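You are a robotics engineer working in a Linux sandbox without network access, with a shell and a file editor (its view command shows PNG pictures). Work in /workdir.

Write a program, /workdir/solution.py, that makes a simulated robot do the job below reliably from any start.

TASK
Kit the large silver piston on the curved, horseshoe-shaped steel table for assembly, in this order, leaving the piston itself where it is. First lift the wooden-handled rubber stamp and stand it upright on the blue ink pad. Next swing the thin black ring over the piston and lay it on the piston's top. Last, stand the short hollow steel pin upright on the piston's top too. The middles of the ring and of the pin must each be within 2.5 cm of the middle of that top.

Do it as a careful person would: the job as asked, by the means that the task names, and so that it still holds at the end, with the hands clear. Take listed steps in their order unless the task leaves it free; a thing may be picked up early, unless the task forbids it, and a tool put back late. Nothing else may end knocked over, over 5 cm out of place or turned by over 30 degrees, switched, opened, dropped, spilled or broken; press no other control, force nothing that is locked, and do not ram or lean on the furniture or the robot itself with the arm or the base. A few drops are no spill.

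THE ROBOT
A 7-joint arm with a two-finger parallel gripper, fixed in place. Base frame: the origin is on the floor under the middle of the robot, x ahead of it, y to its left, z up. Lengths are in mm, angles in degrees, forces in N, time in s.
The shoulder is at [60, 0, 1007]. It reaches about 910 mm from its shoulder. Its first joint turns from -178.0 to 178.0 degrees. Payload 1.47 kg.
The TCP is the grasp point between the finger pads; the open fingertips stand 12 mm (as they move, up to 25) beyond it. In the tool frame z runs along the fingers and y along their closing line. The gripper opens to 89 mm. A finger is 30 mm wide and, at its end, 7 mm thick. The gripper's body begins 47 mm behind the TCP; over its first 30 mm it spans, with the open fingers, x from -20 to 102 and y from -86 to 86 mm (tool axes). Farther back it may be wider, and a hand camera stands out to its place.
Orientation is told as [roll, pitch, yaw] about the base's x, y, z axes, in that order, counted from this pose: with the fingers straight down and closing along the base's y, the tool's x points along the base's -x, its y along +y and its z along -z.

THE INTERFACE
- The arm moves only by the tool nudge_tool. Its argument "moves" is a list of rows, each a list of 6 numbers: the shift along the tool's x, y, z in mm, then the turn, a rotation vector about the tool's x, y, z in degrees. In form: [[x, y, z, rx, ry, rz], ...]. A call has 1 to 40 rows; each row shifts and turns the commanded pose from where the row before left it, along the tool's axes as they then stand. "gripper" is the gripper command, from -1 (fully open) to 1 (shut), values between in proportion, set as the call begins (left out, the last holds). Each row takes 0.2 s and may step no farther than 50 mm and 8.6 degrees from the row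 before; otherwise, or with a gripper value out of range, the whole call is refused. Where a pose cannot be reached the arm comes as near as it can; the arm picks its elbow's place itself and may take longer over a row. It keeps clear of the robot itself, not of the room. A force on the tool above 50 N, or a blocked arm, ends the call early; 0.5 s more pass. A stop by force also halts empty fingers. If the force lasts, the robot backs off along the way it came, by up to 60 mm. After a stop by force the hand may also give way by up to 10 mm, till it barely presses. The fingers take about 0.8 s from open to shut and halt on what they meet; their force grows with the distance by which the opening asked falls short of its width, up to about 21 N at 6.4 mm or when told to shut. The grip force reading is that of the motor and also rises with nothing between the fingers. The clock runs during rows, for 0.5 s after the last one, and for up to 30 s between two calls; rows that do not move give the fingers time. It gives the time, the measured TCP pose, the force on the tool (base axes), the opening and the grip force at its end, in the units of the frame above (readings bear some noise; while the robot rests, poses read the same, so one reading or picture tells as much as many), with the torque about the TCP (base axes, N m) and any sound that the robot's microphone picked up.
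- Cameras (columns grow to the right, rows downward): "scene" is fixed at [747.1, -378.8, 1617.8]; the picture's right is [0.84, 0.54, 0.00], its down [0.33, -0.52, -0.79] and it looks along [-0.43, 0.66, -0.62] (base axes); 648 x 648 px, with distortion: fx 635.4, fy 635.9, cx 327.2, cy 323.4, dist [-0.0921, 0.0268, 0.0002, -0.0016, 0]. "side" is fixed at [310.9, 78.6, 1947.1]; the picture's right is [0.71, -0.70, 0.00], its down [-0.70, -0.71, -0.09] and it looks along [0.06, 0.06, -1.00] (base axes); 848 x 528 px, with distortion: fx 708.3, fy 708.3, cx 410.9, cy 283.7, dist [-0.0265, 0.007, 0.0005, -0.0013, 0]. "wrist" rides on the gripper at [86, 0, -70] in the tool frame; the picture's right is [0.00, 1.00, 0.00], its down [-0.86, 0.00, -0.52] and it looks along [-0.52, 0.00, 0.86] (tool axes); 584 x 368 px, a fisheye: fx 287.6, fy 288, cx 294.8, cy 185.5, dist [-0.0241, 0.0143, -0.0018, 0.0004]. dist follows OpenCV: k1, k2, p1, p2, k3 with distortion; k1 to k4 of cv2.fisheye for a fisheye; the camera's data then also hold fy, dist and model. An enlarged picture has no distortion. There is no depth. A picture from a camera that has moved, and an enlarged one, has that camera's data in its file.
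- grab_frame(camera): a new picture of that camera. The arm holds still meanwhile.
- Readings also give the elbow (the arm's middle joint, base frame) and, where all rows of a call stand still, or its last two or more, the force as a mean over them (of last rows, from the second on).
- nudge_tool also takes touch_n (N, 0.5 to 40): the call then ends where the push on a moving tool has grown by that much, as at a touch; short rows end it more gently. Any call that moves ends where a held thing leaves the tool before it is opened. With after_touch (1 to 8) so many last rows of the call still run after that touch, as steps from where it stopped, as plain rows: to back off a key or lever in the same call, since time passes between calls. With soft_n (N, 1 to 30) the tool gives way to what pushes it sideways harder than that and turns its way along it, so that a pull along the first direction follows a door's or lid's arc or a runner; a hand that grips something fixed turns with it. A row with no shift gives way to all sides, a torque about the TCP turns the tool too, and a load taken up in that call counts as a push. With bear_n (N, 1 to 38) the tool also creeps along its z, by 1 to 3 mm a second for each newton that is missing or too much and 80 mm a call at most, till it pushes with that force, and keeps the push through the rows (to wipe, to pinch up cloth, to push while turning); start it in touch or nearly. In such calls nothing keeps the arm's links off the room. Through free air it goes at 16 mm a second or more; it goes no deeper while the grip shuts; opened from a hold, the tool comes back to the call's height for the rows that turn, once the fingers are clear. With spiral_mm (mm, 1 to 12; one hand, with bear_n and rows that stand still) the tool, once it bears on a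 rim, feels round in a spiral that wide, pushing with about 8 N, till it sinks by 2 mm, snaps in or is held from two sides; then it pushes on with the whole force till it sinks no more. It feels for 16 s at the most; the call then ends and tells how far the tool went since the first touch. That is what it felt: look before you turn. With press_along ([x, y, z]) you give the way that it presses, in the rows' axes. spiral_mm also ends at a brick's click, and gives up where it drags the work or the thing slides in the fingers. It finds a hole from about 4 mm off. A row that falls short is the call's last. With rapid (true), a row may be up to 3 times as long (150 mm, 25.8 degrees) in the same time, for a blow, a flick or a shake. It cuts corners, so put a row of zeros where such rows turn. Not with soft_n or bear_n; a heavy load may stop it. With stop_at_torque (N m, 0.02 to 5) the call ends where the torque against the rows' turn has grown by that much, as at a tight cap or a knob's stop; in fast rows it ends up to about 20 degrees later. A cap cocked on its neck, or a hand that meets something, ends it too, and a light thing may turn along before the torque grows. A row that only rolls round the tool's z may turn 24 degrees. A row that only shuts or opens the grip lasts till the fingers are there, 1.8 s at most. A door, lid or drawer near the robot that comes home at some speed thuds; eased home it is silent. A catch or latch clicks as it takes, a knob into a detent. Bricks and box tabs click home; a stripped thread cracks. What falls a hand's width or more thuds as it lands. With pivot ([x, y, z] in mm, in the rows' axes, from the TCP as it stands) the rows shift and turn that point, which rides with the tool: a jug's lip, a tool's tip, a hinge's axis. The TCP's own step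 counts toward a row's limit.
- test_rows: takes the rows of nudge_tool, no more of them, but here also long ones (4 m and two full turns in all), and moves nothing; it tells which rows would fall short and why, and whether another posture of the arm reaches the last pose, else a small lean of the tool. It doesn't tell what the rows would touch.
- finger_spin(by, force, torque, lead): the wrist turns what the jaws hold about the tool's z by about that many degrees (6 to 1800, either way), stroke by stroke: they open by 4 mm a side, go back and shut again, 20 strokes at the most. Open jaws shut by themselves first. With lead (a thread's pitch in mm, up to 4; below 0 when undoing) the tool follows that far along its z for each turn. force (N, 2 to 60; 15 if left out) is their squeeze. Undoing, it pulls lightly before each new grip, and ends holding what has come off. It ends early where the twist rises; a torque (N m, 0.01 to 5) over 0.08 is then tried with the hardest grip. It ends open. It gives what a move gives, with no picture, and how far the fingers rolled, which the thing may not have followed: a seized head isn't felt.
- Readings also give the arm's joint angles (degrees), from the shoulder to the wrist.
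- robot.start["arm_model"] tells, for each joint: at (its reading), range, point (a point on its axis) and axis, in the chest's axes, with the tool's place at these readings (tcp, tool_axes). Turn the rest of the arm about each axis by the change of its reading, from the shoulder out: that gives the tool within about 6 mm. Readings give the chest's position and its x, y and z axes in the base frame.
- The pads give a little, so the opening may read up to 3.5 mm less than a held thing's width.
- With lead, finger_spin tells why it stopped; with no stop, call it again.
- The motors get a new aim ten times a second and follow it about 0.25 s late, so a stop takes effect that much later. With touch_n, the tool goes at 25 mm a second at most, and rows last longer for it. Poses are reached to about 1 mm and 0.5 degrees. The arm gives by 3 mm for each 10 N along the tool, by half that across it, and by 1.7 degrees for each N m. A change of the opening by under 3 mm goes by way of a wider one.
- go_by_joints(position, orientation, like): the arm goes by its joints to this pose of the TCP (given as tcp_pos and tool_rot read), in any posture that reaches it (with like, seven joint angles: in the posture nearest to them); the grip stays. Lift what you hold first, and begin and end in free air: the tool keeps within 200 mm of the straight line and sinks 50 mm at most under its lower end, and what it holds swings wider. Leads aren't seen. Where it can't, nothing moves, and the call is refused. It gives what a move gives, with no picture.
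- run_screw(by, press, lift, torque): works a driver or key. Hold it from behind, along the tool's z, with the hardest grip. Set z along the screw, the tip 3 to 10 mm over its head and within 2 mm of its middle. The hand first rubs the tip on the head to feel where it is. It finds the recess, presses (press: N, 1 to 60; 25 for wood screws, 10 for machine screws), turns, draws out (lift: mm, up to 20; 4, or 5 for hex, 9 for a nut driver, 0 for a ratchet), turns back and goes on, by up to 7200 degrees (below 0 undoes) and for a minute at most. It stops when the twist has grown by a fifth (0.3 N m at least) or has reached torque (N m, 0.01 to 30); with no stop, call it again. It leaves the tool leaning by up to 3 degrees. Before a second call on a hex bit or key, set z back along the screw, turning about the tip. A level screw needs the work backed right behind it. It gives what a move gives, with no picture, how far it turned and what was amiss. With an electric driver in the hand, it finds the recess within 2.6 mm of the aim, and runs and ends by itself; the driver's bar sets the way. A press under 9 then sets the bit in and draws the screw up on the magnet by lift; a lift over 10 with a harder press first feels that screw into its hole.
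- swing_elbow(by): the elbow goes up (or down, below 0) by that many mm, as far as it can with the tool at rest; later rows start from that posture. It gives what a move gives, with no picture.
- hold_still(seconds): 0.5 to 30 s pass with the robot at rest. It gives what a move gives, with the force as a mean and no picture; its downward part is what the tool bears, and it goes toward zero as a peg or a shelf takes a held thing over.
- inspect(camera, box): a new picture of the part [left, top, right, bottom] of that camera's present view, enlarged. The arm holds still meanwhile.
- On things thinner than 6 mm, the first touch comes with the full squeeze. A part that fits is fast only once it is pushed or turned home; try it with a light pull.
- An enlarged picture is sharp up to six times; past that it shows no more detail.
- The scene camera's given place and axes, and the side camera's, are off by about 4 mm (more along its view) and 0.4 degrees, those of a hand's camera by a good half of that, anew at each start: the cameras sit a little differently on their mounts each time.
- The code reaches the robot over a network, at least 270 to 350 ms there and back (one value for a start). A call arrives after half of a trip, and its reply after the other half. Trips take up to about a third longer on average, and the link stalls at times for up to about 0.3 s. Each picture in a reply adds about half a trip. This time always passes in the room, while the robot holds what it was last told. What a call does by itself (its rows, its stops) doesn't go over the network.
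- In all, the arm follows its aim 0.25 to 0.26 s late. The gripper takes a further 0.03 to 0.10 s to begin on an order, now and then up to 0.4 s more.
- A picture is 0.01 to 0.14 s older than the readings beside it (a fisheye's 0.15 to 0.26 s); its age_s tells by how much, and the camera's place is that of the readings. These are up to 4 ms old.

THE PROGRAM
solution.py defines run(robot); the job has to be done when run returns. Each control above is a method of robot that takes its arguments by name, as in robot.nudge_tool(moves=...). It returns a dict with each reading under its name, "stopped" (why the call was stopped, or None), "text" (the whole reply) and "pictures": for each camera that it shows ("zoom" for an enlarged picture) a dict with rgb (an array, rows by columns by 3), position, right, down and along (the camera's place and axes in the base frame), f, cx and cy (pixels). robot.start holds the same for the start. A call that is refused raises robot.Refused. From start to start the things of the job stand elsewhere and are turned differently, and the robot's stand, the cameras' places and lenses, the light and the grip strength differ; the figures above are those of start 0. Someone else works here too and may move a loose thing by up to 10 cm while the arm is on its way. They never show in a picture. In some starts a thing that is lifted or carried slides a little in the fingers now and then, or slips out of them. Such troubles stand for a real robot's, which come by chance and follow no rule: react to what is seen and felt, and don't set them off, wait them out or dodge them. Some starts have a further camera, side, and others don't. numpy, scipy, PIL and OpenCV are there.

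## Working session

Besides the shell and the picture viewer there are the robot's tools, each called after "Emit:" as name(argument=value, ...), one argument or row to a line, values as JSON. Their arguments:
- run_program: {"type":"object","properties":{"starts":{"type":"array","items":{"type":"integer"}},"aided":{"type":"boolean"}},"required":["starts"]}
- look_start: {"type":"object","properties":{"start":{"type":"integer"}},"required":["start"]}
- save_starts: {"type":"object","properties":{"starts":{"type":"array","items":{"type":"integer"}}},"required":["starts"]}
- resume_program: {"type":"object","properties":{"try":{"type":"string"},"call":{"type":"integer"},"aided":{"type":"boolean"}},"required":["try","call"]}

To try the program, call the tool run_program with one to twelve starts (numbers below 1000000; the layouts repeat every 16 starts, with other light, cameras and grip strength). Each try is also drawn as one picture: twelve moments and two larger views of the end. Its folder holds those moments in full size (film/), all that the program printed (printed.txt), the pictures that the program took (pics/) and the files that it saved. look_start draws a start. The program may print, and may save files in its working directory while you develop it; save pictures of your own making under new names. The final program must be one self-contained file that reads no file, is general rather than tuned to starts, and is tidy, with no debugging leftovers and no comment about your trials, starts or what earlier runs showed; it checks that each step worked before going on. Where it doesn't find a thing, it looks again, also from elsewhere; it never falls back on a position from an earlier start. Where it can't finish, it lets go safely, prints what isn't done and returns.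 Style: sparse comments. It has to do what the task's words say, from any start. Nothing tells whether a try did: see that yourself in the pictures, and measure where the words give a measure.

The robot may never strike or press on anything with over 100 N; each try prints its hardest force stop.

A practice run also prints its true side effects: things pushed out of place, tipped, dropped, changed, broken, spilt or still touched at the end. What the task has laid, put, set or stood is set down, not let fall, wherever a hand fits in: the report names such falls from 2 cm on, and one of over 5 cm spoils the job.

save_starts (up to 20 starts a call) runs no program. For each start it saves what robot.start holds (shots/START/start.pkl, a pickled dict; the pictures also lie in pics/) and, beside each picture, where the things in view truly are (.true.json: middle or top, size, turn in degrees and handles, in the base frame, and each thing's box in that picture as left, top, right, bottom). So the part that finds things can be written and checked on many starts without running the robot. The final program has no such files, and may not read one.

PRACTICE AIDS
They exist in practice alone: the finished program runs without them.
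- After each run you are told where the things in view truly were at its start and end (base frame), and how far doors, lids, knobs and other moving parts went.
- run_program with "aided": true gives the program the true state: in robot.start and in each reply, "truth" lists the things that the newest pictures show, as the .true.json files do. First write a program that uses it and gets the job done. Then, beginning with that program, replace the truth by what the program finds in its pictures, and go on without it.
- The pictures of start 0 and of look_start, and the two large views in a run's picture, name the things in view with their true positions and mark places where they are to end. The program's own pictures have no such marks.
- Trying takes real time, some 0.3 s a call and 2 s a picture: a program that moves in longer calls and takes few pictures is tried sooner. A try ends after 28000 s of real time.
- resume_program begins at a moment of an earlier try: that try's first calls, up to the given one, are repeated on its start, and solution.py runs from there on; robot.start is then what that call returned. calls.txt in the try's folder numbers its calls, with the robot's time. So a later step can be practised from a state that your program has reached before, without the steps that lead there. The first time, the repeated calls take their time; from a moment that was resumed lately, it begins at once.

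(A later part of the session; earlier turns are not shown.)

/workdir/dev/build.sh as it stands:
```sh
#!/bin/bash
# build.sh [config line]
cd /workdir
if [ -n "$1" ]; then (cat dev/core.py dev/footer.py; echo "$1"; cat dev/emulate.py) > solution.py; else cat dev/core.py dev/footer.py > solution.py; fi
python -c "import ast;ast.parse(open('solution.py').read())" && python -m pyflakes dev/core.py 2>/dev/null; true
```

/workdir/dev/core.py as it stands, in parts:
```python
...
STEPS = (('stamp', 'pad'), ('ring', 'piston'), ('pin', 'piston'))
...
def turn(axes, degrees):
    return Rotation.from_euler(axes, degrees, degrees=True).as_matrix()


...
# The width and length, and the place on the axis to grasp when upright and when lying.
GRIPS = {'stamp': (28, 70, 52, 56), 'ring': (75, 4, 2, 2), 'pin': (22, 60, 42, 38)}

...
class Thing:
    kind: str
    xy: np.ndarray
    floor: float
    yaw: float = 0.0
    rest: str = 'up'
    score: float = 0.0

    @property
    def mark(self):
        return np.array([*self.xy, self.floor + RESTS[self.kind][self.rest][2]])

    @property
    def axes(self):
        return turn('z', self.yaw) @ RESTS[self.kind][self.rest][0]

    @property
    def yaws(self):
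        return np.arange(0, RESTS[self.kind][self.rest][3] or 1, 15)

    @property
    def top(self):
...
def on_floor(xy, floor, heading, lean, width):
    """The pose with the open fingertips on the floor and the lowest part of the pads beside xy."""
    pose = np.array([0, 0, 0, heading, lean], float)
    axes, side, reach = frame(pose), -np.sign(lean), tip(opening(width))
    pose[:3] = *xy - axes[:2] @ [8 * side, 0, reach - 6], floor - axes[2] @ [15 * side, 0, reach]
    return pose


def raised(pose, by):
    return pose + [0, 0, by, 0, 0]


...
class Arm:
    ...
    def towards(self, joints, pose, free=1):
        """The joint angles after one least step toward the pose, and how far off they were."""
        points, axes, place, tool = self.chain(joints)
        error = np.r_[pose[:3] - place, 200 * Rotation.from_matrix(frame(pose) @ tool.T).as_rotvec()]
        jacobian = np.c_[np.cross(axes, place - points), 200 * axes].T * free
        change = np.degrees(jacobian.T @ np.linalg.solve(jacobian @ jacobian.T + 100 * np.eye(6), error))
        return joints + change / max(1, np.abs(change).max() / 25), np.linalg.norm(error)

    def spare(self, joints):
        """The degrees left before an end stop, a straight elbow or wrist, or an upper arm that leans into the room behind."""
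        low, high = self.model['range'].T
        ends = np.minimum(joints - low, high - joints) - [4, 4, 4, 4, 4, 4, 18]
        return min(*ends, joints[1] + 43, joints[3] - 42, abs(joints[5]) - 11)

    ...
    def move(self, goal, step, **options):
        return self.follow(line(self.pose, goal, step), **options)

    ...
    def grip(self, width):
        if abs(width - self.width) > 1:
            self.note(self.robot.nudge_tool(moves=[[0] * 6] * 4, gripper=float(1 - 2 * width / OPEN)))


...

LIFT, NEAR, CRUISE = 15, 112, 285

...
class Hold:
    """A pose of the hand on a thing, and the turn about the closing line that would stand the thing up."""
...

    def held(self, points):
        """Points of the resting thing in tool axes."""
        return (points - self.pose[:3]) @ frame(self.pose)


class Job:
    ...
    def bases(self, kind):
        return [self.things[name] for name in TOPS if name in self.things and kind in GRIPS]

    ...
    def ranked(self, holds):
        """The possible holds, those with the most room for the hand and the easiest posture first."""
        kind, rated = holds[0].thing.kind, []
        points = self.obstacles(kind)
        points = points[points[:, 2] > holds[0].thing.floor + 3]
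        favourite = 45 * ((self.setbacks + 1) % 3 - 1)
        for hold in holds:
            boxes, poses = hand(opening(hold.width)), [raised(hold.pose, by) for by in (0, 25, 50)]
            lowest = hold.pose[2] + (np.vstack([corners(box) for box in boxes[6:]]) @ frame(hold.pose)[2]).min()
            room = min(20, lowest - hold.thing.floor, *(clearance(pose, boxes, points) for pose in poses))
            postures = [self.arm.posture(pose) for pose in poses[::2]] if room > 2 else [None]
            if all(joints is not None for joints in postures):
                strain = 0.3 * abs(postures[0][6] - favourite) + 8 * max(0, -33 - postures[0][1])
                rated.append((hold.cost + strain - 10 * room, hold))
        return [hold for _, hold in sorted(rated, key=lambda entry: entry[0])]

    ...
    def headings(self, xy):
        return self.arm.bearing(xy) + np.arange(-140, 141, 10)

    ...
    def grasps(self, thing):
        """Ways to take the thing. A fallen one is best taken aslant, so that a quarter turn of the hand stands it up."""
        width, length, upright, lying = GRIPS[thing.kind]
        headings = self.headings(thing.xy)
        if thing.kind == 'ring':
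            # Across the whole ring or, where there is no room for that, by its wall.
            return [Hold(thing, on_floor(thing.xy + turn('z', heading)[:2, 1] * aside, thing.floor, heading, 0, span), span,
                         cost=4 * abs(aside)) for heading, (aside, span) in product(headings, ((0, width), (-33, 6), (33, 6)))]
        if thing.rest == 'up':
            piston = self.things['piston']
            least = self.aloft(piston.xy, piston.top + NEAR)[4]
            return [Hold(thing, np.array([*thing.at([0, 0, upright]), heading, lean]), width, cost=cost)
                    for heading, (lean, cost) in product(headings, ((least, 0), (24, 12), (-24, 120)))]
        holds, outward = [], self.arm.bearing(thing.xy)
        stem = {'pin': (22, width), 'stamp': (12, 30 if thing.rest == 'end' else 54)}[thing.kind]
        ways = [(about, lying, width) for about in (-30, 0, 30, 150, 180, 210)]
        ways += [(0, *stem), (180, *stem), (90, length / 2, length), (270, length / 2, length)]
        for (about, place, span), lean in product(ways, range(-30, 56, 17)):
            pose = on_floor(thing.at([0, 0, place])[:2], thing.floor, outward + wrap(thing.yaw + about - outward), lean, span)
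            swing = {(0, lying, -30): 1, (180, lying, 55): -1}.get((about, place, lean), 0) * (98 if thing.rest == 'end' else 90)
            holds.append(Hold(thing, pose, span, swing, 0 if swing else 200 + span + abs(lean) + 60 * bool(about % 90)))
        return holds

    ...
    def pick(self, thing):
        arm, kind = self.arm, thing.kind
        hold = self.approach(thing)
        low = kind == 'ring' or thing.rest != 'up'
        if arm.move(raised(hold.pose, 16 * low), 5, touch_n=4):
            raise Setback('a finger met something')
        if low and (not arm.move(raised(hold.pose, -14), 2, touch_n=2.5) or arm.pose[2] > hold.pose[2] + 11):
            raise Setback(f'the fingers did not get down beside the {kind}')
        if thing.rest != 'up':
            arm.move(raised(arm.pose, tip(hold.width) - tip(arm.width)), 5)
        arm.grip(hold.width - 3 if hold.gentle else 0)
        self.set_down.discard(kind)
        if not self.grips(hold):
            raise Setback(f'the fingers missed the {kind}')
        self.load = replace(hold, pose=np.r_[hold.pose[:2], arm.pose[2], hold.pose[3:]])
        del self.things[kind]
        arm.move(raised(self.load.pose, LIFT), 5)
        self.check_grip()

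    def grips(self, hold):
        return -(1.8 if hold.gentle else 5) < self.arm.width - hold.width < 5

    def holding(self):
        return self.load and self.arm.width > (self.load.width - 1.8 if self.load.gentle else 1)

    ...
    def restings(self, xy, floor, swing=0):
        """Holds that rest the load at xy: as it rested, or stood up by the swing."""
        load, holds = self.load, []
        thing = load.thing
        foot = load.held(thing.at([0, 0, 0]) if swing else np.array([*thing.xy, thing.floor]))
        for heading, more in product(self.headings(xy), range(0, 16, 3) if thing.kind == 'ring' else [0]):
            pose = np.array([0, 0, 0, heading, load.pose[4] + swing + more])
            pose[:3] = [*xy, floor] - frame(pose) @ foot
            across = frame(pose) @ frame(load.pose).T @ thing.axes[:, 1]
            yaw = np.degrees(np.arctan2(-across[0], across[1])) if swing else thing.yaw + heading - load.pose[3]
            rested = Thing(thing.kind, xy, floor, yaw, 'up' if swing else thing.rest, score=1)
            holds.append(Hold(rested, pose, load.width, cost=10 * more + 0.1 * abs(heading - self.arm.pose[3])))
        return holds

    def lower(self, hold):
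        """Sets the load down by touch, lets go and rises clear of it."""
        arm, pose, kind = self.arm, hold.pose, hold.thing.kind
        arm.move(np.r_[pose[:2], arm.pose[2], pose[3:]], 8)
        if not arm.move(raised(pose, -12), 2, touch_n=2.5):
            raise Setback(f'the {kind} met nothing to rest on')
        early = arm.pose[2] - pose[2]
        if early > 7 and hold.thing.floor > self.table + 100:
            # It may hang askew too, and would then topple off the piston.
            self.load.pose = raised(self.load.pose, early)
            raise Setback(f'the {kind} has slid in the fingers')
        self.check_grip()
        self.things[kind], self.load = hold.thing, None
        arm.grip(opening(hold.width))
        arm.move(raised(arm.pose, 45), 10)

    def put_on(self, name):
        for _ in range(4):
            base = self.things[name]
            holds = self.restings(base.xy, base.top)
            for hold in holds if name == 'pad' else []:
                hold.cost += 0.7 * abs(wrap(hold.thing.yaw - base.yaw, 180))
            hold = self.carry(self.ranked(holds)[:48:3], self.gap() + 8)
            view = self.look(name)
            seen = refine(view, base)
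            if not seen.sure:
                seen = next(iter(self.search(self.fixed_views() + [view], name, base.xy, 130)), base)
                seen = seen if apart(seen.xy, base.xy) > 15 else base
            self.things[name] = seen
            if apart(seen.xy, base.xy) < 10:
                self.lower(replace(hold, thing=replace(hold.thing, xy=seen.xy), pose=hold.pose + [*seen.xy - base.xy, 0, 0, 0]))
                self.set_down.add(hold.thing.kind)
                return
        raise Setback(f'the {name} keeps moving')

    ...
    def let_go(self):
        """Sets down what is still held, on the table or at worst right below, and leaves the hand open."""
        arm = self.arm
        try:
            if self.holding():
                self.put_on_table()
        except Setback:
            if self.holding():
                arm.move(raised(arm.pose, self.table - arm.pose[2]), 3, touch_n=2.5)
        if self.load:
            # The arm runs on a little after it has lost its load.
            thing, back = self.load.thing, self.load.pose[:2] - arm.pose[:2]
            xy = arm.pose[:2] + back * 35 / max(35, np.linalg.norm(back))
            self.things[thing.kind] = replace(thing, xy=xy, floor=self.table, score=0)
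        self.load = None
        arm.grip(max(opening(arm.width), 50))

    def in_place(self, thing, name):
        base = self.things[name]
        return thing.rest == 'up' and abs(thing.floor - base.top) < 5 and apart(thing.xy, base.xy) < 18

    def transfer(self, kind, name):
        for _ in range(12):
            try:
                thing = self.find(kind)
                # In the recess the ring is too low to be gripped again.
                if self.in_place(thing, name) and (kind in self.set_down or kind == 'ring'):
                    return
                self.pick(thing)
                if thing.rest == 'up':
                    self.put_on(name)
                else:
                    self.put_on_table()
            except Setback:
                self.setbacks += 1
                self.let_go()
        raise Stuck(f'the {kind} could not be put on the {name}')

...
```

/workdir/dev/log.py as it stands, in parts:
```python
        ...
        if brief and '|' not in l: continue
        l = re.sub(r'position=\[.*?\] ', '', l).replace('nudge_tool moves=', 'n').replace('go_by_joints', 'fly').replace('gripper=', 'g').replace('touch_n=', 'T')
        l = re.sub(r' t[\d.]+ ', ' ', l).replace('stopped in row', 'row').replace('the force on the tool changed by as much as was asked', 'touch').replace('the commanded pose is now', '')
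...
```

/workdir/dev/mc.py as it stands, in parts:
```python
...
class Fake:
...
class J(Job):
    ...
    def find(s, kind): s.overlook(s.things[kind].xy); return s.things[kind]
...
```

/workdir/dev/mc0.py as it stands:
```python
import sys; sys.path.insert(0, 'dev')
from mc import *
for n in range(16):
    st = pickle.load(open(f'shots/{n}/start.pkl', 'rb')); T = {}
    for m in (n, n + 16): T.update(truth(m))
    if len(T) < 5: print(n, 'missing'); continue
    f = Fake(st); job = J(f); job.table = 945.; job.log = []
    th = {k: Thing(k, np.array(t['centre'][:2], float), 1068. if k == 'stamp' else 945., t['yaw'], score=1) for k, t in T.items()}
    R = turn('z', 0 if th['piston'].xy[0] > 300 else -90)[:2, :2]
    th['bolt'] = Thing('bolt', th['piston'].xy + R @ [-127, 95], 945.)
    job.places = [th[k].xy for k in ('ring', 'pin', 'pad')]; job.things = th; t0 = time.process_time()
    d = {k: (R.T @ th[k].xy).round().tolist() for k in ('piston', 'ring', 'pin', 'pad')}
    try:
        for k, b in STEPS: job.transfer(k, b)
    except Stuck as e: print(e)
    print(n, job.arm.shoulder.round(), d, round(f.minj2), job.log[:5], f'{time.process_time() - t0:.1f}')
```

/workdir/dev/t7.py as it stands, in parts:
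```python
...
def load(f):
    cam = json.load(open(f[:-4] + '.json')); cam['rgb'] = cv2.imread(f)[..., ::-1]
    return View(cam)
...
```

```bash
cd /workdir; python dev/log.py 017_start42 33 56 ring | cut -c1-140 | sed -n 1,40p; python dev/log.py 017_start43 38 56 ring | grep -i "TRUE\|g1\|T2" | cut -c1-140
```

```text
confirm <stamp up 185,333 z960 yaw99 s1.00>) = <stamp up 184,336 z960 yaw99 s0.91>
> find(ring)
#34 fly [465,118,1232] [-0,12,-164] F-0 w57.7/0 j[16,-14,0,90,0,91,0]
refine <ring up 472,113 z947 yaw0 s0.88>
confirm <ring up 466,116 z947 yaw0 s0.65>) = <ring up 472,113 z947 yaw0 s0.88>
> pick(<ring up 472,113 z947 yaw0 s0.88>)
#37 fly [462,146,1231] [0,0,-164] F-0 w57.7/0 j[17,-1,3,73,0,107,4]
fly_over H[463,145,972,15,0]w6sw0
#38 n4 g0 [462,145,1231] [-0,0,-164] F0 w36.0/0 j[17,0,3,73,0,108,4]
#39 n8 [464,144,1060] [0,0,-164] F0 w36.0/0 j[17,-10,3,112,0,78,4]
refine <ring up 472,113 z947 yaw0 s0.80>
#41 n1 [463,146,1060] [-0,0,-164] F-0 w36.0/0 j[17,-10,3,112,1,78,4]
#42 n15 T4 [464,145,988] [0,0,-164] F-0 w36.0/0 j[17,-8,3,123,0,66,4]
#43 n16 T2 [464,145,969] [0,0,-164] F1 w36.0/0 j[17,-8,3,125,0,63,4] | row 12: the force on the tool changed by as much as was ask
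#44 n4 g1 [464,145,969] [0,0,-164] F0 w7.7/28 j[17,-8,3,125,0,63,4]
TRUE piston ring [474,112,947] yaw 52 tilt 0 rel [9,-33,-22]
#45 n4 [463,145,985] [0,0,-164] F0 w7.7/27 j[16,-8,3,123,0,65,4]
TRUE piston ring [473,112,963] yaw 52 tilt 0 rel [9,-33,-22]
> put_on(piston)
#46 n15 [632,106,1114] [-0,0,-90] F0 w7.7/28 j[9,26,2,58,-1,96,-79]
TRUE piston ring [667,107,1092] yaw 127 tilt 1 rel [34,0,-22]
carry H[632,107,1092,90,0]w6sw0
#48 n1 [631,107,1114] [0,0,-90] F-0 w7.7/28 j[9,25,2,60,-1,95,-79]
TRUE piston ring [665,108,1092] yaw 127 tilt 1 rel [34,0,-22]
#49 n17 T2 [630,106,1095] [-0,0,-90] F0 w7.7/28 j[9,24,2,65,-1,92,-79] | row 13: the force on the tool changed by as much as was ask
TRUE piston ring [665,107,1072] yaw 127 tilt 0 rel [34,0,-23]
#50 n4 g0 [630,106,1095] [-0,0,-89] F-0 w36.0/0 j[9,24,2,65,-1,92,-79]
TRUE piston ring [665,107,1071] yaw 127 tilt 4 rel [34,0,-24]
#51 n5 [630,106,1139] [-0,0,-89] F-0 w36.0/0 j[9,29,3,49,-1,102,-79]
> find(ring)
#52 n13 [629,107,1232] [0,14,-169] F0 w36.0/0 j[15,20,-7,50,3,96,-1]
#53 fly [663,107,1232] [-0,19,-170] F-0 w36.0/0 j[10,21,0,52,0,88,0]
refine <ring up 665,109 z1070 yaw75 s0.93>
black_all_round(view,<ring up 665,109 z1070 yaw75 s0.93>) = True
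confirm <ring up 663,107 z1070 yaw75 s1.00>) = <ring up 665,109 z1070 yaw75 s0.93>
> find(pin)
#56 fly [238,283,1233] [0,11,-122] F0 w36.0/0 j[56,-29,1,103,1,94,-1]
#42 n15 T2 [305,180,969] [0,0,-71] F0 w36.0/0 j[36,-33,0,147,0,67,-72] | row 9: the force on the tool changed by as much as was aske
#43 n4 g1 [303,180,970] [0,0,-71] F2 w7.7/25 j[36,-34,0,147,0,67,-72]
TRUE piston ring [272,169,947] yaw 88 tilt 0 rel [-31,-11,-23]
TRUE piston ring [273,169,963] yaw 88 tilt 0 rel [-31,-10,-22]
TRUE piston ring [617,105,1090] yaw -9 tilt 0 rel [-6,33,-23]
TRUE piston ring [614,106,1091] yaw -9 tilt 0 rel [-6,33,-23]
#48 n17 T2 [621,73,1095] [-0,-0,-169] F0 w7.7/25 j[7,20,0,71,0,90,-3] | row 13: the force on the tool changed by as much as was ask
TRUE piston ring [615,107,1072] yaw -9 tilt 0 rel [-6,33,-23]
TRUE piston ring [615,107,1071] yaw -9 tilt 2 rel [-6,33,-24]
black_all_round(view,<ring up 616,106 z1067 yaw-98 s0.93>) = True
```

```bash
cd /workdir; cp dev/core.py dev/core_v3.py; python - <<'EOF'
s = open('dev/core.py').read()
def sub(a, b):
    global s
    assert s.count(a) == 1, (s.count(a), a)
    s = s.replace(a, b)
sub('''    @property
    def gentle(self):
        """Squeezed hard across its width, the ring would spring away if it slipped."""
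        return self.thing.kind == 'ring' and self.width > 50

''', '')
a = s.index("        width, length, upright, lying = GRIPS[thing.kind]\n"); b = s.index("        if thing.rest == 'up':\n            piston")
s = s[:a] + '''        headings = self.headings(thing.xy)
        if thing.kind == 'ring':
            return [Hold(thing, on_floor(thing.xy + turn('z', heading)[:2, 1] * side * RING_RADIUS, thing.floor, heading, 0, RING_WALL),
                         RING_WALL) for heading, side in product(headings, (-1, 1))]
        width, length, upright, lying = GRIPS[thing.kind]
''' + s[b:]
sub("GRIPS = {'stamp': (28, 70, 52, 56), 'ring': (75, 4, 2, 2), 'pin': (22, 60, 42, 38)}",
    "GRIPS = {'stamp': (28, 70, 52, 56), 'pin': (22, 60, 42, 38)}\n# The ring is pinched by its wall, which is this thick between flat fingers.\nRING_RADIUS, RING_WALL = 33, 7")
sub("if name in self.things and kind in GRIPS]", "if name in self.things and kind in dict(STEPS)]")
sub("arm.grip(hold.width - 3 if hold.gentle else 0)", "arm.grip(0)")
sub("return -(1.8 if hold.gentle else 5) < self.arm.width - hold.width < 5", "return abs(self.arm.width - hold.width) < 5")
sub("self.arm.width > (self.load.width - 1.8 if self.load.gentle else 1)", "self.arm.width > 2")
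sub('''        for heading, more in product(self.headings(xy), range(0, 16, 3) if thing.kind == 'ring' else [0]):
            pose = np.array([0, 0, 0, heading, load.pose[4] + swing + more])
''', '''        for heading in self.headings(xy):
            pose = np.array([0, 0, 0, heading, load.pose[4] + swing])
''')
sub("cost=10 * more + 0.1 * abs(", "cost=0.1 * abs(")
sub("self.ranked(holds)[:48:3]", "self.ranked(holds)")
sub('''                # In the recess the ring is too low to be gripped again.
                if self.in_place(thing, name) and (kind in self.set_down or kind == 'ring'):
''', '''                if self.in_place(thing, name) and kind in self.set_down:
''')
open('dev/core.py', 'w').write(s)
m = open('dev/mc.py').read()
open('dev/emulate.py', 'w').write(open('dev/emulate.py').read() if 0 else e) if 0 else None
EOF
ls -la dev/emulate.py; sed -i 's/self.grip(72 if kind == .ring. else 0)/self.grip(0)/' dev/emulate.py; python dev/mc0.py | cut -d'}' -f2 | tr '\n' ';' | sed "s/'//g; s/\/0.0//g"; timeout 400 python dev/mc.py 5 70 ring | cut -c1-170
```

```text
-rw-r--r-- 1 agent agent 1521 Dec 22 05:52 dev/emulate.py
 -43 [G12/28, G0/7, G24/22] 1.3; -40 [G12/28, G0/7, G12/22] 1.5; -37 [G12/28, G0/7, G12/22] 1.5; -40 [G12/28, G0/7, G12/22] 1.5; -30 [G12/28, G0/7, G12/22] 2.0; -33 [G12/28, G0/7, G12/22] 1.5; -34 [G12/28, G0/7, G12/22] 1.3; -42 [G12/28, G0/7, G12/22] 1.0; -28 [G12/28, G0/7, G24/22] 1.4; -33 [G12/28, G0/7, G12/22] 1.4; -43 [G12/28, G0/7, G24/22] 1.5; -40 [G12/28, G0/7, G24/22] 1.4; -33 [G12/28, G0/7, G12/22] 1.6; -43 [G12/28, G0/7, G12/22] 1.7; -42 [G12/28, G0/7, G24/22] 1.8; -42 [G12/28, G0/7, G12/22] 1.3;13 True ring up [656. 209.] -54 d 104 j2 0 G0/0.0/7 !transfer:there is no way  G0/0.0/7 11s
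n 70 bad 0 [ 0 69  1]
```

```bash
cd /workdir; python - <<'EOF'
s = open('dev/core.py').read()
a = '''                if self.in_place(thing, name) and kind in self.set_down:
'''
assert a in s
s = s.replace(a, '''                # What has slipped into place is set down anew, but for the ring, which cannot have fallen far.
                if self.in_place(thing, name) and (kind in self.set_down or kind == 'ring'):
''')
open('dev/core.py', 'w').write(s)
EOF
dev/build.sh
```

```text
(no output)
```

Emit:
run_program(
  starts=[44,45,46,47,48,49,50,51,52,53],
  aided=true,
)

```text
start 44: the program ran to its end; ended at 176 s after 86 calls; force stops 0; side effects: none; picture: runs/018_start44/film.png
truly, at the start (base frame, mm): rubber stamp middle [665.0, 105.0, 1103.0], turned 0.0 degrees; ink pad middle [260.0, 240.0, 951.0], turned -160.0 degrees; piston ring middle [473.0, 142.0, 947.0], turned 24.0 degrees; large piston middle [665.0, 105.0, 1007.0], turned 25.0 degrees; piston pin middle [295.0, 142.0, 975.0], turned 119.0 degrees; gauge plunger middle [40.0, -340.0, 1122.0], slid to -0.0 (shut 0.0, open 28.0)
truly, at the end (base frame, mm): rubber stamp middle [259.0, 241.0, 993.0], turned -180.0 degrees; ink pad middle [260.0, 240.0, 951.0], turned -160.0 degrees; piston ring middle [665.0, 108.0, 1070.0], turned 97.0 degrees; large piston middle [665.0, 105.0, 1007.0], turned 25.0 degrees; piston pin middle [667.0, 104.0, 1097.0], turned -134.0 degrees
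truly, parts that move: gauge plunger slides from 0 (shut) to 28 (open) mm: -0 at the start, -0 to -0 on the way, -0 at the end
cpu 23

start 45: the program ran to its end; ended at 170 s after 83 calls; force stops 0; side effects: none; picture: runs/018_start45/film.png
truly, at the start (base frame, mm): rubber stamp middle [665.0, 105.0, 1103.0], turned 0.0 degrees; ink pad middle [167.0, 271.0, 951.0], turned 110.0 degrees; piston ring middle [289.0, 235.0, 947.0], turned 16.0 degrees; large piston middle [665.0, 105.0, 1007.0], turned 25.0 degrees; piston pin middle [406.0, 129.0, 975.0], turned -110.0 degrees
truly, at the end (base frame, mm): rubber stamp middle [165.0, 271.0, 993.0], turned 159.0 degrees; ink pad middle [167.0, 271.0, 951.0], turned 110.0 degrees; piston ring middle [668.0, 104.0, 1071.0], turned -92.0 degrees; large piston middle [665.0, 105.0, 1007.0], turned 25.0 degrees; piston pin middle [663.0, 108.0, 1097.0], turned -121.0 degrees
cpu 24

start 46: the program ran to its end; ended at 548 s after 261 calls; force stops 0; side effects: none; picture: runs/018_start46/film.png
truly, at the start (base frame, mm): rubber stamp middle [105.0, -615.0, 1103.0], turned -90.0 degrees; ink pad middle [248.0, -229.0, 951.0], turned -22.0 degrees; piston ring middle [124.0, -361.0, 947.0], turned -38.0 degrees; large piston middle [105.0, -615.0, 1007.0], turned -65.0 degrees; piston pin middle [263.0, -122.0, 975.0], turned 80.0 degrees
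truly, at the end (base frame, mm): rubber stamp middle [246.0, -237.0, 993.0], turned 166.0 degrees; ink pad middle [248.0, -229.0, 951.0], turned -22.0 degrees; piston ring middle [164.0, -378.0, 947.0], turned -120.0 degrees; large piston middle [105.0, -615.0, 1007.0], turned -65.0 degrees; piston pin middle [263.0, -122.0, 975.0], turned 80.0 degrees
Not done: the ring on the piston, the pin on the piston (the ring could not be put on the piston).
cpu 34 put_on:there is no way to set the load do; pick: 4: the held thing left the tool; ; put_on:there is no way to set the load do; put_on:there is no way to set the load do; put_on:there is no way to set the load do; put_on:there is no way to set the load do; put_on_table: 8: the held thing left the tool; ; put_on:there is no way to set the load do; put_on:there is no way to set the load do; put_on:there is no way to set the load do; put_on_table:the grip is lost'); put_on:there is no way to set the load do; put_on:there is no way to set the load do; put_on:there is no way to set the load do; put_on_table: 10: the held thing left the tool;

start 47: the program ran to its end; ended at 247 s after 120 calls; force stops 0; side effects: none; picture: runs/018_start47/film.png
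truly, at the start (base frame, mm): rubber stamp middle [615.0, 105.0, 1103.0], turned 0.0 degrees; ink pad middle [234.0, 221.0, 951.0], turned -67.0 degrees; piston ring middle [421.0, 177.0, 947.0], turned 78.0 degrees; large piston middle [615.0, 105.0, 1007.0], turned 25.0 degrees; piston pin middle [144.0, 287.0, 975.0], turned 122.0 degrees
truly, at the end (base frame, mm): rubber stamp middle [234.0, 220.0, 993.0], turned -116.0 degrees; ink pad middle [234.0, 221.0, 951.0], turned -67.0 degrees; piston ring middle [617.0, 106.0, 1071.0], turned 80.0 degrees; large piston middle [615.0, 105.0, 1007.0], turned 25.0 degrees; piston pin middle [614.0, 103.0, 1097.0], turned -1.0 degrees
cpu 38 put_on: 27: the held thing left the tool;; put_on: 9: the held thing left the tool;

start 48: the program ran to its end; ended at 354 s after 178 calls; force stops 0; side effects: pin tipped; picture: runs/018_start48/film.png
truly, at the start (base frame, mm): rubber stamp middle [615.0, 105.0, 1103.0], turned 0.0 degrees; ink pad middle [266.0, 219.0, 951.0], turned 29.0 degrees; piston ring middle [447.0, 122.0, 947.0], turned -75.0 degrees; large piston middle [615.0, 105.0, 1007.0], turned 25.0 degrees; piston pin middle [121.0, 239.0, 975.0], turned -107.0 degrees
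truly, at the end (base frame, mm): rubber stamp middle [263.0, 220.0, 993.0], turned 176.0 degrees; ink pad middle [266.0, 219.0, 951.0], turned 29.0 degrees; piston ring middle [610.0, 110.0, 1071.0], turned -83.0 degrees; large piston middle [615.0, 105.0, 1007.0], turned 25.0 degrees; piston pin middle [612.0, 108.0, 1097.0], turned 59.0 degrees
cpu 35 put_on:the pin has slid in the fingers'); put_on: 11: the held thing left the tool;; put_on: 13: the held thing left the tool;

start 49: the program ran to its end; ended at 184 s after 85 calls; force stops 0; side effects: none; picture: runs/018_start49/film.png
truly, at the start (base frame, mm): rubber stamp middle [615.0, 105.0, 1103.0], turned 0.0 degrees; ink pad middle [94.0, 329.0, 951.0], turned 62.0 degrees; piston ring middle [393.0, 108.0, 947.0], turned 43.0 degrees; large piston middle [615.0, 105.0, 1007.0], turned 25.0 degrees; piston pin middle [207.0, 218.0, 975.0], turned -175.0 degrees
truly, at the end (base frame, mm): rubber stamp middle [93.0, 330.0, 993.0], turned -147.0 degrees; ink pad middle [94.0, 329.0, 951.0], turned 62.0 degrees; piston ring middle [616.0, 103.0, 1071.0], turned 38.0 degrees; large piston middle [615.0, 105.0, 1007.0], turned 25.0 degrees; piston pin middle [615.0, 103.0, 1097.0], turned 30.0 degrees
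cpu 25

start 50: the program ran to its end; ended at 204 s after 102 calls; force stops 0; side effects: none; picture: runs/018_start50/film.png
truly, at the start (base frame, mm): rubber stamp middle [665.0, 105.0, 1103.0], turned 0.0 degrees; ink pad middle [330.0, 249.0, 951.0], turned 126.0 degrees; piston ring middle [460.0, 142.0, 947.0], turned -141.0 degrees; large piston middle [665.0, 105.0, 1007.0], turned 25.0 degrees; piston pin middle [175.0, 310.0, 975.0], turned -85.0 degrees
truly, at the end (base frame, mm): rubber stamp middle [327.0, 252.0, 993.0], turned -46.0 degrees; ink pad middle [330.0, 249.0, 951.0], turned 126.0 degrees; piston ring middle [665.0, 99.0, 1071.0], turned -111.0 degrees; large piston middle [665.0, 105.0, 1007.0], turned 25.0 degrees; piston pin middle [666.0, 102.0, 1097.0], turned -141.0 degrees
cpu 26 put_on: 12: the held thing left the tool;

start 51: the program ran to its end; ended at 170 s after 83 calls; force stops 0; side effects: none; picture: runs/018_start51/film.png
truly, at the start (base frame, mm): rubber stamp middle [665.0, 105.0, 1103.0], turned 0.0 degrees; ink pad middle [229.0, 262.0, 951.0], turned -46.0 degrees; piston ring middle [442.0, 178.0, 947.0], turned 130.0 degrees; large piston middle [665.0, 105.0, 1007.0], turned 25.0 degrees; piston pin middle [376.0, 290.0, 975.0], turned 31.0 degrees
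truly, at the end (base frame, mm): rubber stamp middle [230.0, 261.0, 993.0], turned -43.0 degrees; ink pad middle [229.0, 262.0, 951.0], turned -46.0 degrees; piston ring middle [665.0, 103.0, 1071.0], turned 43.0 degrees; large piston middle [665.0, 105.0, 1007.0], turned 25.0 degrees; piston pin middle [664.0, 104.0, 1097.0], turned -1.0 degrees
cpu 24

start 52: the program ran to its end; ended at 171 s after 84 calls; force stops 0; side effects: none; picture: runs/018_start52/film.png
truly, at the start (base frame, mm): rubber stamp middle [665.0, 105.0, 1103.0], turned 0.0 degrees; ink pad middle [178.0, 308.0, 951.0], turned -136.0 degrees; piston ring middle [506.0, 84.0, 947.0], turned 48.0 degrees; large piston middle [665.0, 105.0, 1007.0], turned 25.0 degrees; piston pin middle [357.0, 242.0, 975.0], turned 6.0 degrees; small piston middle [500.0, -310.0, 932.0], turned -10.0 degrees; parts scale middle [300.0, -380.0, 909.0], turned 0.0 degrees; parts scale tare button middle [355.0, -466.0, 919.0], slid to -0.0 (shut 0.0, open 2.0); height gauge middle [40.0, -300.0, 1025.0], turned 0.0 degrees; small piston middle [615.0, -315.0, 932.0], turned -3.0 degrees
truly, at the end (base frame, mm): rubber stamp middle [179.0, 308.0, 993.0], turned -161.0 degrees; ink pad middle [178.0, 308.0, 951.0], turned -136.0 degrees; piston ring middle [664.0, 105.0, 1071.0], turned 92.0 degrees; large piston middle [665.0, 105.0, 1007.0], turned 25.0 degrees; piston pin middle [663.0, 108.0, 1097.0], turned -24.0 degrees
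truly, parts that move: parts scale tare button slides from 0 (shut) to 2 (open) mm: -0 at the start, -0 to -0 on the way, -0 at the end
cpu 24

start 53: the program ran to its end; ended at 169 s after 85 calls; force stops 0; side effects: none; picture: runs/018_start53/film.png
truly, at the start (base frame, mm): rubber stamp middle [665.0, 105.0, 1103.0], turned 0.0 degrees; ink pad middle [176.0, 357.0, 951.0], turned 158.0 degrees; piston ring middle [416.0, 172.0, 947.0], turned -76.0 degrees; large piston middle [665.0, 105.0, 1007.0], turned 25.0 degrees; piston pin middle [153.0, 254.0, 975.0], turned 40.0 degrees
truly, at the end (base frame, mm): rubber stamp middle [175.0, 357.0, 993.0], turned -18.0 degrees; ink pad middle [176.0, 357.0, 951.0], turned 158.0 degrees; piston ring middle [666.0, 107.0, 1071.0], turned -159.0 degrees; large piston middle [665.0, 105.0, 1007.0], turned 25.0 degrees; piston pin middle [663.0, 106.0, 1097.0], turned 119.0 degrees
cpu 23
```

```bash
cd /workdir; python dev/log.py 018_start46 0 62 ring | cut -c1-140 | grep -v "^refine\|^search" | sed -n '1,8p;42,70p'; echo ------; python dev/log.py 018_start48 56 175 pin | grep -v "^refine" | grep "TRUE piston pin\|!!\|> pick\|carry\|fly_over\||\|confirm\|search" | cut -c1-170
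```

```text
> find_piston()
#1 fly [104,-612,1242] [0,19,93] F0 w88.9/0 j[-87,24,2,45,-1,91,1]
TRUE rubber stamp [105,-615,1103] yaw -90 tilt 0 rel [0,-2,-139]
TRUE ink pad [248,-229,951] yaw -22 tilt 0 rel [143,383,-291]
TRUE piston ring [124,-361,947] yaw -38 tilt 0 rel [19,251,-295]
TRUE large piston [105,-615,1007] yaw -65 tilt 0 rel [0,-2,-235]
TRUE piston pin [263,-122,975] yaw 80 tilt 0 rel [158,490,-267]
> find(ring)
#30 n9 [272,-261,1234] [0,14,-10] F0 w58.3/0 j[-99,-12,44,79,-2,119,134]
#31 fly [271,-259,1235] [0,12,129] F-0 w58.3/0 j[-49,-29,-1,103,-1,94,0]
confirm <stamp up 246,-228 z963 yaw-15 s1.00>) = <stamp up 247,-237 z963 yaw-15 s0.91>
> find(ring)
#34 fly [126,-360,1234] [-0,11,100] F-0 w58.3/0 j[-78,-24,-1,98,0,93,0]
confirm <ring up 126,-360 z950 yaw0 s0.89>) = <ring up 124,-362 z950 yaw0 s0.86>
> pick(<ring up 124,-362 z950 yaw0 s0.86>)
#37 fly [155,-351,1235] [0,0,110] F0 w58.3/0 j[-75,-13,0,86,0,107,-5]
fly_over H[155,-351,974,-69,0]w7sw0
#38 n4 g0 [155,-351,1234] [0,0,109] F0 w37.1/0 j[-75,-13,0,86,0,107,-5]
#39 n8 [154,-350,1061] [0,-0,110] F0 w37.1/0 j[-73,-22,-2,124,-1,79,-5]
#41 n1 [155,-352,1061] [0,-0,109] F0 w37.1/0 j[-73,-22,-2,123,-1,79,-4]
#42 n15 T4 [157,-352,989] [0,-0,110] F0 w37.1/0 j[-72,-21,-2,134,-1,67,-4]
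#43 n15 T2 [155,-353,969] [-0,0,109] F0 w37.1/0 j[-72,-20,-3,137,-1,63,-4] | row 12: the force on the tool changed by as much as was ask
#44 n4 g1 [155,-353,970] [-0,0,109] F1 w8.0/27 j[-72,-20,-3,137,-1,63,-4]
TRUE piston ring [123,-366,947] yaw -30 tilt 0 rel [-32,-12,-23]
#45 n4 [156,-352,985] [0,-0,109] F-0 w8.0/27 j[-72,-21,-3,135,-1,66,-4]
TRUE piston ring [124,-364,962] yaw -31 tilt 0 rel [-32,-11,-23]
> put_on(piston)
!! put_on(piston) Setback('there is no way to set the load down')
> put_on_table()
#46 n10 [186,-366,990] [0,0,65] F-0 w8.0/28 j[-75,-16,4,130,1,67,42]
TRUE piston ring [155,-352,968] yaw -75 tilt 1 rel [-31,14,-22]
carry H[186,-366,970,-114,0]w7sw0
#47 n1 [185,-365,990] [0,0,65] F-0 w8.0/27 j[-75,-17,4,130,1,67,43]
#48 n17 T2 [185,-366,970] [-0,-0,65] F0 w8.0/27 j[-75,-16,3,133,2,63,42] | row 13: the force on the tool changed by as much as was ask
TRUE piston ring [155,-352,947] yaw -75 tilt 0 rel [-30,14,-23]
#49 n4 g0 [185,-366,970] [-0,-0,65] F0 w36.8/0 j[-75,-16,3,133,2,63,42]
#50 n5 [186,-366,1014] [0,0,65] F-0 w36.8/0 j[-74,-17,3,127,1,71,43]
------
confirm <pin up 118,241 z945 yaw0 s0.78>) = <pin up 116,236 z945 yaw0 s0.92>
> pick(<pin up 116,236 z945 yaw0 s0.92>)
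fly_over H[116,236,987,-43,24]w22sw0
TRUE piston pin [124,242,975] yaw -106 tilt 0 rel [2,-1,-13]
TRUE piston pin [122,242,979] yaw -100 tilt 0 rel [2,-1,-24]
TRUE piston pin [614,107,1119] yaw -87 tilt 0 rel [2,-1,-26]
carry H[610,107,1111,-28,24]w22sw0
TRUE piston pin [616,107,1118] yaw -87 tilt 0 rel [2,-1,-26]
#70 n23 T2 [612,107,1124] [-0,24,151] F-0 w21.8/28 j[87,10,-77,95,-6,65,43] | row 13: the force on the tool changed by as much as was ask
TRUE piston pin [615,107,1097] yaw -87 tilt 0 rel [2,-0,-27]
!! put_on(piston) Setback('the pin has slid in the fingers')
TRUE piston pin [388,152,995] yaw -132 tilt 0 rel [0,-2,-26]
carry H[388,155,1001,-74,24]w22sw0
TRUE piston pin [390,154,994] yaw -132 tilt 0 rel [0,-2,-27]
#73 n16 T2 [389,158,1002] [0,24,105] F0 w21.8/27 j[91,-21,-45,126,-35,86,132] | row 12: the force on the tool changed by as much as was ask
TRUE piston pin [390,156,975] yaw -132 tilt 0 rel [0,-2,-27]
confirm <pin up 388,155 z945 yaw-31 s1.00>) = <pin up 385,157 z945 yaw-31 s0.89>
> pick(<pin up 385,157 z945 yaw-31 s0.89>)
fly_over H[385,157,987,-14,12]w22sw0
TRUE piston pin [391,160,975] yaw -133 tilt 0 rel [-0,-0,-10]
TRUE piston pin [386,160,990] yaw -133 tilt 0 rel [-0,0,-10]
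#89 n16 [508,117,1118] [-0,12,151] F1 w0.0/21 j[23,-10,-3,105,-9,76,50] | row 11: the held thing left the tool; the commanded pose is
TRUE piston pin [463,135,956] yaw 126 tilt 90 rel [-45,17,-162]
!! put_on(piston) Setback('stopped in row 11: the held thing left the tool; the commanded pose is now the measured one')
search [<pin side 455,133 z945 yaw30 s0.81>,<pin up 319,223 z945 yaw0 s0.37>,<pin side 413,-80 z945 yaw0 s0.26> ..36]
confirm <pin side 457,135 z945 yaw37 s0.99>) = <pin side 457,136 z945 yaw34 s0.91>
> pick(<pin side 457,136 z945 yaw214 s0.91>)
fly_over H[447,130,972,34,38]w22sw0
#105 n15 T2 [448,130,972] [-0,37,-142] F1 w52.2/0 j[25,-32,-8,160,28,18,-45] | row 10: the force on the tool changed by as much as was ask
TRUE piston pin [461,139,956] yaw 127 tilt 90 rel [12,9,-18]
TRUE piston pin [461,138,970] yaw 128 tilt 90 rel [11,8,-18]
TRUE piston pin [384,164,978] yaw 177 tilt 90 rel [0,14,-18]
carry H[384,149,974,86,38]w22sw0
TRUE piston pin [386,164,978] yaw 177 tilt 90 rel [1,14,-17]
#111 n17 T2 [385,150,974] [-0,38,-93] F0 w21.9/27 j[41,-34,-33,151,25,51,-90] | row 12: the force on the tool changed by as much as was ask
TRUE piston pin [386,164,956] yaw 176 tilt 90 rel [0,14,-18]
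TRUE piston pin [388,164,956] yaw 176 tilt 90 rel [2,14,-18]
confirm <pin side 385,161 z945 yaw266 s1.00>) = <pin side 382,165 z945 yaw269 s0.75>
> pick(<pin side 382,165 z945 yaw269 s0.75>)
fly_over H[381,148,970,89,55]w22sw-90
#123 n16 T2 [383,143,970] [-0,54,-93] F0 w51.8/0 j[-12,-23,5,151,61,73,-125] | row 12: the force on the tool changed by as much as was ask
TRUE piston pin [383,165,956] yaw 176 tilt 90 rel [1,21,-16]
TRUE piston pin [383,165,971] yaw 176 tilt 90 rel [0,21,-17]
TRUE piston pin [382,159,991] yaw 114 tilt 179 rel [1,-16,-21]
carry H[380,175,992,96,-35]w22sw0
#129 n16 T2 [380,174,996] [-0,-34,-83] F1 w21.9/28 j[-30,-18,69,121,-13,84,-57] | row 9: the force on the tool changed by as much as was aske
TRUE piston pin [382,158,975] yaw 114 tilt 180 rel [1,-16,-21]
confirm <pin up 382,159 z945 yaw-84 s1.00>) = <pin up 377,159 z945 yaw-84 s0.89>
> pick(<pin up 377,159 z945 yaw-84 s0.89>)
fly_over H[377,159,987,66,12]w22sw0
TRUE piston pin [380,159,975] yaw 115 tilt 180 rel [1,3,-11]
TRUE piston pin [380,160,990] yaw 115 tilt 179 rel [1,3,-11]
#143 n16 [546,114,1138] [0,11,-128] F-1 w0.0/22 j[13,-2,-3,94,8,79,-42] | row 13: the held thing left the tool; the commanded pose is
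TRUE piston pin [476,123,975] yaw 106 tilt 180 rel [-70,8,-163]
!! put_on(piston) Setback('stopped in row 13: the held thing left the tool; the commanded pose is now the measured one')
search [<pin up 469,122 z945 yaw0 s0.68>,<pin side 653,36 z945 yaw45 s0.30>,<pin side 449,-85 z945 yaw0 s0.29> ..31]
confirm <pin up 470,124 z945 yaw0 s1.21>) = <pin up 471,124 z945 yaw0 s0.89>
> pick(<pin up 471,124 z945 yaw0 s0.89>)
fly_over H[471,124,987,56,12]w22sw0
TRUE piston pin [473,125,975] yaw 107 tilt 180 rel [0,1,-13]
TRUE piston pin [472,123,988] yaw 107 tilt 179 rel [0,1,-14]
TRUE piston pin [609,107,1129] yaw 61 tilt 180 rel [0,0,-14]
carry H[609,107,1111,11,12]w22sw0
TRUE piston pin [612,107,1131] yaw 61 tilt 180 rel [1,0,-13]
#164 n23 T2 [610,107,1111] [0,11,-169] F0 w22.2/27 j[9,7,2,88,-1,73,1] | row 20: the force on the tool changed by as much as was ask
TRUE piston pin [612,108,1098] yaw 61 tilt 179 rel [1,0,-13]
TRUE piston pin [612,108,1097] yaw 59 tilt 177 rel [1,0,-14]
confirm <pin up 610,106 z1068 yaw-46 s1.00>) = <pin up 606,110 z1068 yaw-46 s0.79>
confirm <stamp up 257,220 z958 yaw176 s0.86>) = <stamp up 257,220 z958 yaw176 s0.86>
confirm <ring up 606,112 z1068 yaw-7 s0.82>) = <ring up 606,112 z1068 yaw-7 s0.83>
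```

```bash
cd /workdir; cat > dev/t11.py <<'EOF'
import sys; sys.path.insert(0, 'dev')
from mc import *
st = pickle.load(open('shots/14/start.pkl', 'rb')); f = Fake(st); job = J(f); job.table = 950.; job.log = []
T = lambda k, x, y, z=950., yaw=0: Thing(k, np.array([x, y], float), z, yaw, score=1)
job.things = dict(piston=T('piston', 104, -618), ring=T('ring', 124, -362), pin=T('pin', 263, -122), pad=T('pad', 248, -229), bolt=T('bolt', 200, -488), stamp=T('stamp', 247, -237, 963))
job.places = [job.things[k].xy for k in ('ring', 'pin', 'pad')]
job.pick(job.find('ring')); arm = job.arm; print(arm.shoulder, arm.pose, arm.joints.round())
b = job.things['piston']
for h in job.ranked(job.restings(b.xy, b.top)):
    way = job.way(raised(h.pose, 23)); j = arm.joints; worst = (99,)
    for p in way:
        for _ in range(3): j, e = arm.towards(j, p)
        worst = min(worst, (round(arm.spare(j), 1), round(e), p.round().tolist(), j.round().tolist()))
    print(h.pose.round(), worst)
EOF
python dev/t11.py; grep -h -B1 -A4 "left the tool; the" runs/013*/out.txt runs/018*/out.txt | grep "^ *#\|TRUE" | grep -A1 "left the tool" | grep -v "^--" | sed 's/nudge_tool moves=//; s/ t[0-9.]* / /; s/F.*| stopped in//; s/: the held.*//; s/\.[0-9]//g' | paste - - | tr -s ' ' | cut -c1-170
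```

```text
[ 6.0200e+01 -2.1200e-01  1.0068e+03] [ 9.10000000e+01 -3.62000621e+02  9.88164541e+02 -8.99989264e+01
  3.90887626e-09] [-85. -21.  -0. 135.  -0.  67.   5.]
 #46 19 [559, 115, 1107] [-0, -0, -156] row 15	 TRUE piston ring [388, 195, 957] yaw -147 tilt 10 rel [-171, 80, -150]
 #59 20 [455, 170, 1043] [0, -0, 165] row 8	 TRUE piston ring [459, 156, 957] yaw -126 tilt 16 rel [3, -14, -86]
 #24 39 [292, 246, 1036] [0, 12, -129] row 26	 TRUE rubber stamp [339, 244, 960] yaw 35 tilt 90 rel [46, -2, -76]
 #47 21 [446, 163, 979] [0, 0, -156] row 5	 TRUE piston ring [434, 166, 947] yaw -78 tilt 0 rel [-12, 2, -32]
 #46 19 [443, 170, 1022] [0, 0, -155] row 5	 TRUE piston ring [436, 173, 947] yaw -102 tilt 0 rel [-7, 3, -75]
 #64 4 [183, -368, 984] [0, 0, 65] row 4	 #65 4 gripper=-0 [183, -368, 984] [0, 0, 65] F-0 w50/0 j[-72, -16, 0, 131, 0, 65, 44]
 #140 9 [120, -393, 990] [0, 0, 115] row 8	 TRUE piston ring [147, -370, 947] yaw -111 tilt 0 rel [26, 23, -43]
 #258 17 touch_n=2 [129, -386, 974] [-0, -0, 105] row 10	 TRUE piston ring [164, -378, 947] yaw -120 tilt 0 rel [34, 8, -27]
 #23 27 [251, 218, 1043] [-0, 12, 107] row 27	 TRUE rubber stamp [333, 218, 980] yaw -48 tilt 0 rel [81, -0, -63]
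 #63 14 [531, 170, 1110] [-0, 0, 168] row 9	 TRUE piston ring [490, 78, 954] yaw 84 tilt 4 rel [-41, -92, -156]
 #89 16 [508, 117, 1118] [-0, 12, 151] row 11	 TRUE piston pin [463, 135, 956] yaw 126 tilt 90 rel [-45, 17, -162]
 #143 16 [546, 114, 1138] [0, 11, -128] row 13	 TRUE piston pin [476, 123, 975] yaw 106 tilt 180 rel [-70, 8, -163]
 #67 34 [316, 231, 1090] [0, 12, -96] row 12	 TRUE piston pin [257, 270, 975] yaw -116 tilt 0 rel [-59, 38, -115]
```

```bash
cd /workdir; python - <<'EOF'
s = open('dev/core.py').read()
def sub(a, b):
    global s
    assert s.count(a) == 1, (s.count(a), a)
    s = s.replace(a, b)
sub("back * 35 / max(35, np.linalg.norm(back))", "back * min(1, OVERRUN / (np.linalg.norm(back) + 1))")
sub("            # The arm runs on a little after it has lost its load.\n", "")
sub("LIFT, NEAR, CRUISE = 15, 112, 285", "# Heights over the table: of a carried thing, of the hand as it aims, and of the hand on its way.\nLIFT, NEAR, CRUISE = 15, 112, 285\n# How far a carry runs on until the loss of its load has stopped it.\nOVERRUN = 70")
sub("if early > 7 and", "if early > 20 and")
sub("            # It may hang askew too, and would then topple off the piston.", "            # Held by its very end it hangs askew, and would topple off the piston.")
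sub('''    def held(self, points):''', '''    @property
    def depth(self):
        """How far the hand has to rise to be clear of the thing."""
        return 22 if self.thing.kind == 'ring' else 48

    def held(self, points):''')
sub("[raised(hold.pose, by) for by in (0, 25, 50)]", "[raised(hold.pose, share * hold.depth) for share in (0, 0.5, 1)]")
sub("arm.move(raised(arm.pose, 45), 10)", "arm.move(raised(arm.pose, hold.depth), 10)")
sub('''        for heading in self.headings(xy):
            pose = np.array([0, 0, 0, heading, load.pose[4] + swing])
''', '''        for heading, more in product(self.headings(xy), (0, 6, 12) if thing.kind == 'ring' else [0]):
            pose = np.array([0, 0, 0, heading, load.pose[4] + swing + more])
''')
sub("cost=0.1 * abs(heading", "cost=10 * more + 0.1 * abs(heading")
open('dev/core.py', 'w').write(s)
EOF
python dev/t11.py | head -12;  python dev/mc0.py | cut -d'}' -f2 | tr '\n' ';' | sed "s/'//g; s/\/0.0//g"
```

```text
[ 6.0200e+01 -2.1200e-01  1.0068e+03] [ 9.10000000e+01 -3.62000621e+02  9.88164541e+02 -8.99989264e+01
  3.90887626e-09] [-85. -21.  -0. 135.  -0.  67.   5.]
[  77. -599. 1096. -126.    0.] (np.float64(5.4), 0, [77.0, -599.0, 1119.0, -126.0, 0.0], [-90.0, 32.0, 3.0, 47.0, -2.0, 101.0, 38.0])
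[  81. -594. 1096. -136.    0.] (np.float64(8.1), 0, [81.0, -594.0, 1119.0, -136.0, 0.0], [-90.0, 30.0, 4.0, 50.0, -2.0, 100.0, 49.0])
[  86. -591. 1096. -146.    0.] (np.float64(10.2), 0, [86.0, -591.0, 1119.0, -146.0, 0.0], [-91.0, 29.0, 6.0, 52.0, -3.0, 99.0, 60.0])
[  91. -588. 1096. -156.    0.] (np.float64(11.6), 0, [91.0, -588.0, 1119.0, -156.0, 0.0], [-91.0, 28.0, 7.0, 54.0, -3.0, 98.0, 70.0])
[  96. -586. 1096. -166.    0.] (np.float64(12.5), 0, [96.0, -586.0, 1119.0, -166.0, 0.0], [-91.0, 28.0, 8.0, 54.0, -4.0, 98.0, 81.0])
[ 102. -585. 1096. -176.    0.] (np.float64(12.7), 0, [102.0, -585.0, 1119.0, -176.0, 0.0], [-92.0, 28.0, 9.0, 55.0, -4.0, 98.0, 92.0])
[ 107. -585. 1096. -186.    0.] (np.float64(12.4), 0, [107.0, -585.0, 1119.0, -186.0, 0.0], [-92.0, 28.0, 11.0, 54.0, -5.0, 98.0, 103.0])
[ 113. -586. 1096. -196.    0.] (np.float64(11.6), 0, [113.0, -586.0, 1119.0, -196.0, 0.0], [-92.0, 29.0, 12.0, 54.0, -6.0, 98.0, 114.0])
[ 118. -588. 1096. -206.    0.] (np.float64(10.1), 0, [118.0, -588.0, 1119.0, -206.0, 0.0], [-92.0, 30.0, 13.0, 52.0, -7.0, 99.0, 125.0])
[ 123. -591. 1096. -216.    0.] (np.float64(8.0), 0, [123.0, -591.0, 1119.0, -216.0, 0.0], [-92.0, 31.0, 14.0, 50.0, -7.0, 100.0, 135.0])
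 -43 [G12/28, G0/7, G24/22] 1.9; -40 [G12/28, G0/7, G12/22] 2.3; -37 [G12/28, G0/7, G12/22] 2.4; -40 [G12/28, G0/7, G12/22] 2.4; -30 [G12/28, G0/7, G12/22] 3.0; -33 [G12/28, G0/7, G12/22] 2.3; -34 [G12/28, G0/7, G12/22] 2.0; -42 [G12/28, G0/7, G12/22] 1.6; -28 [G12/28, G0/7, G24/22] 2.3; -33 [G12/28, G0/7, G12/22] 2.3; -43 [G12/28, G0/7, G24/22] 2.8; -40 [G12/28, G0/7, G24/22] 2.3; -33 [G12/28, G0/7, G12/22] 2.6; -43 [G12/28, G0/7, G12/22] 2.9; -42 [G12/28, G0/7, G24/22] 3.1; -42 [G12/28, G0/7, G12/22] 2.4;
```

```bash
cd /workdir; dev/build.sh; cat > dev/sum.sh <<'EOF'
#!/bin/bash
# sum.sh run kind
python /workdir/dev/log.py $1 ${3:-0} ${4:-999} $2 | grep -v "^refine" | grep "TRUE .*$2.*\|!!\|> pick\|carry\|fly_over\|left the\|blocked\|confirm <$2\|search\|EMUL" | grep -v "TRUE.*rel \[-\?[0-9]\{1,2\},-\?[0-9]\{1,2\},-\?[0-4]\?[0-9]\]" | sed 's/; the commanded pose is.*//; s/stopped in //' | cut -c1-150
EOF
chmod +x dev/sum.sh
```

```text
(no output)
```

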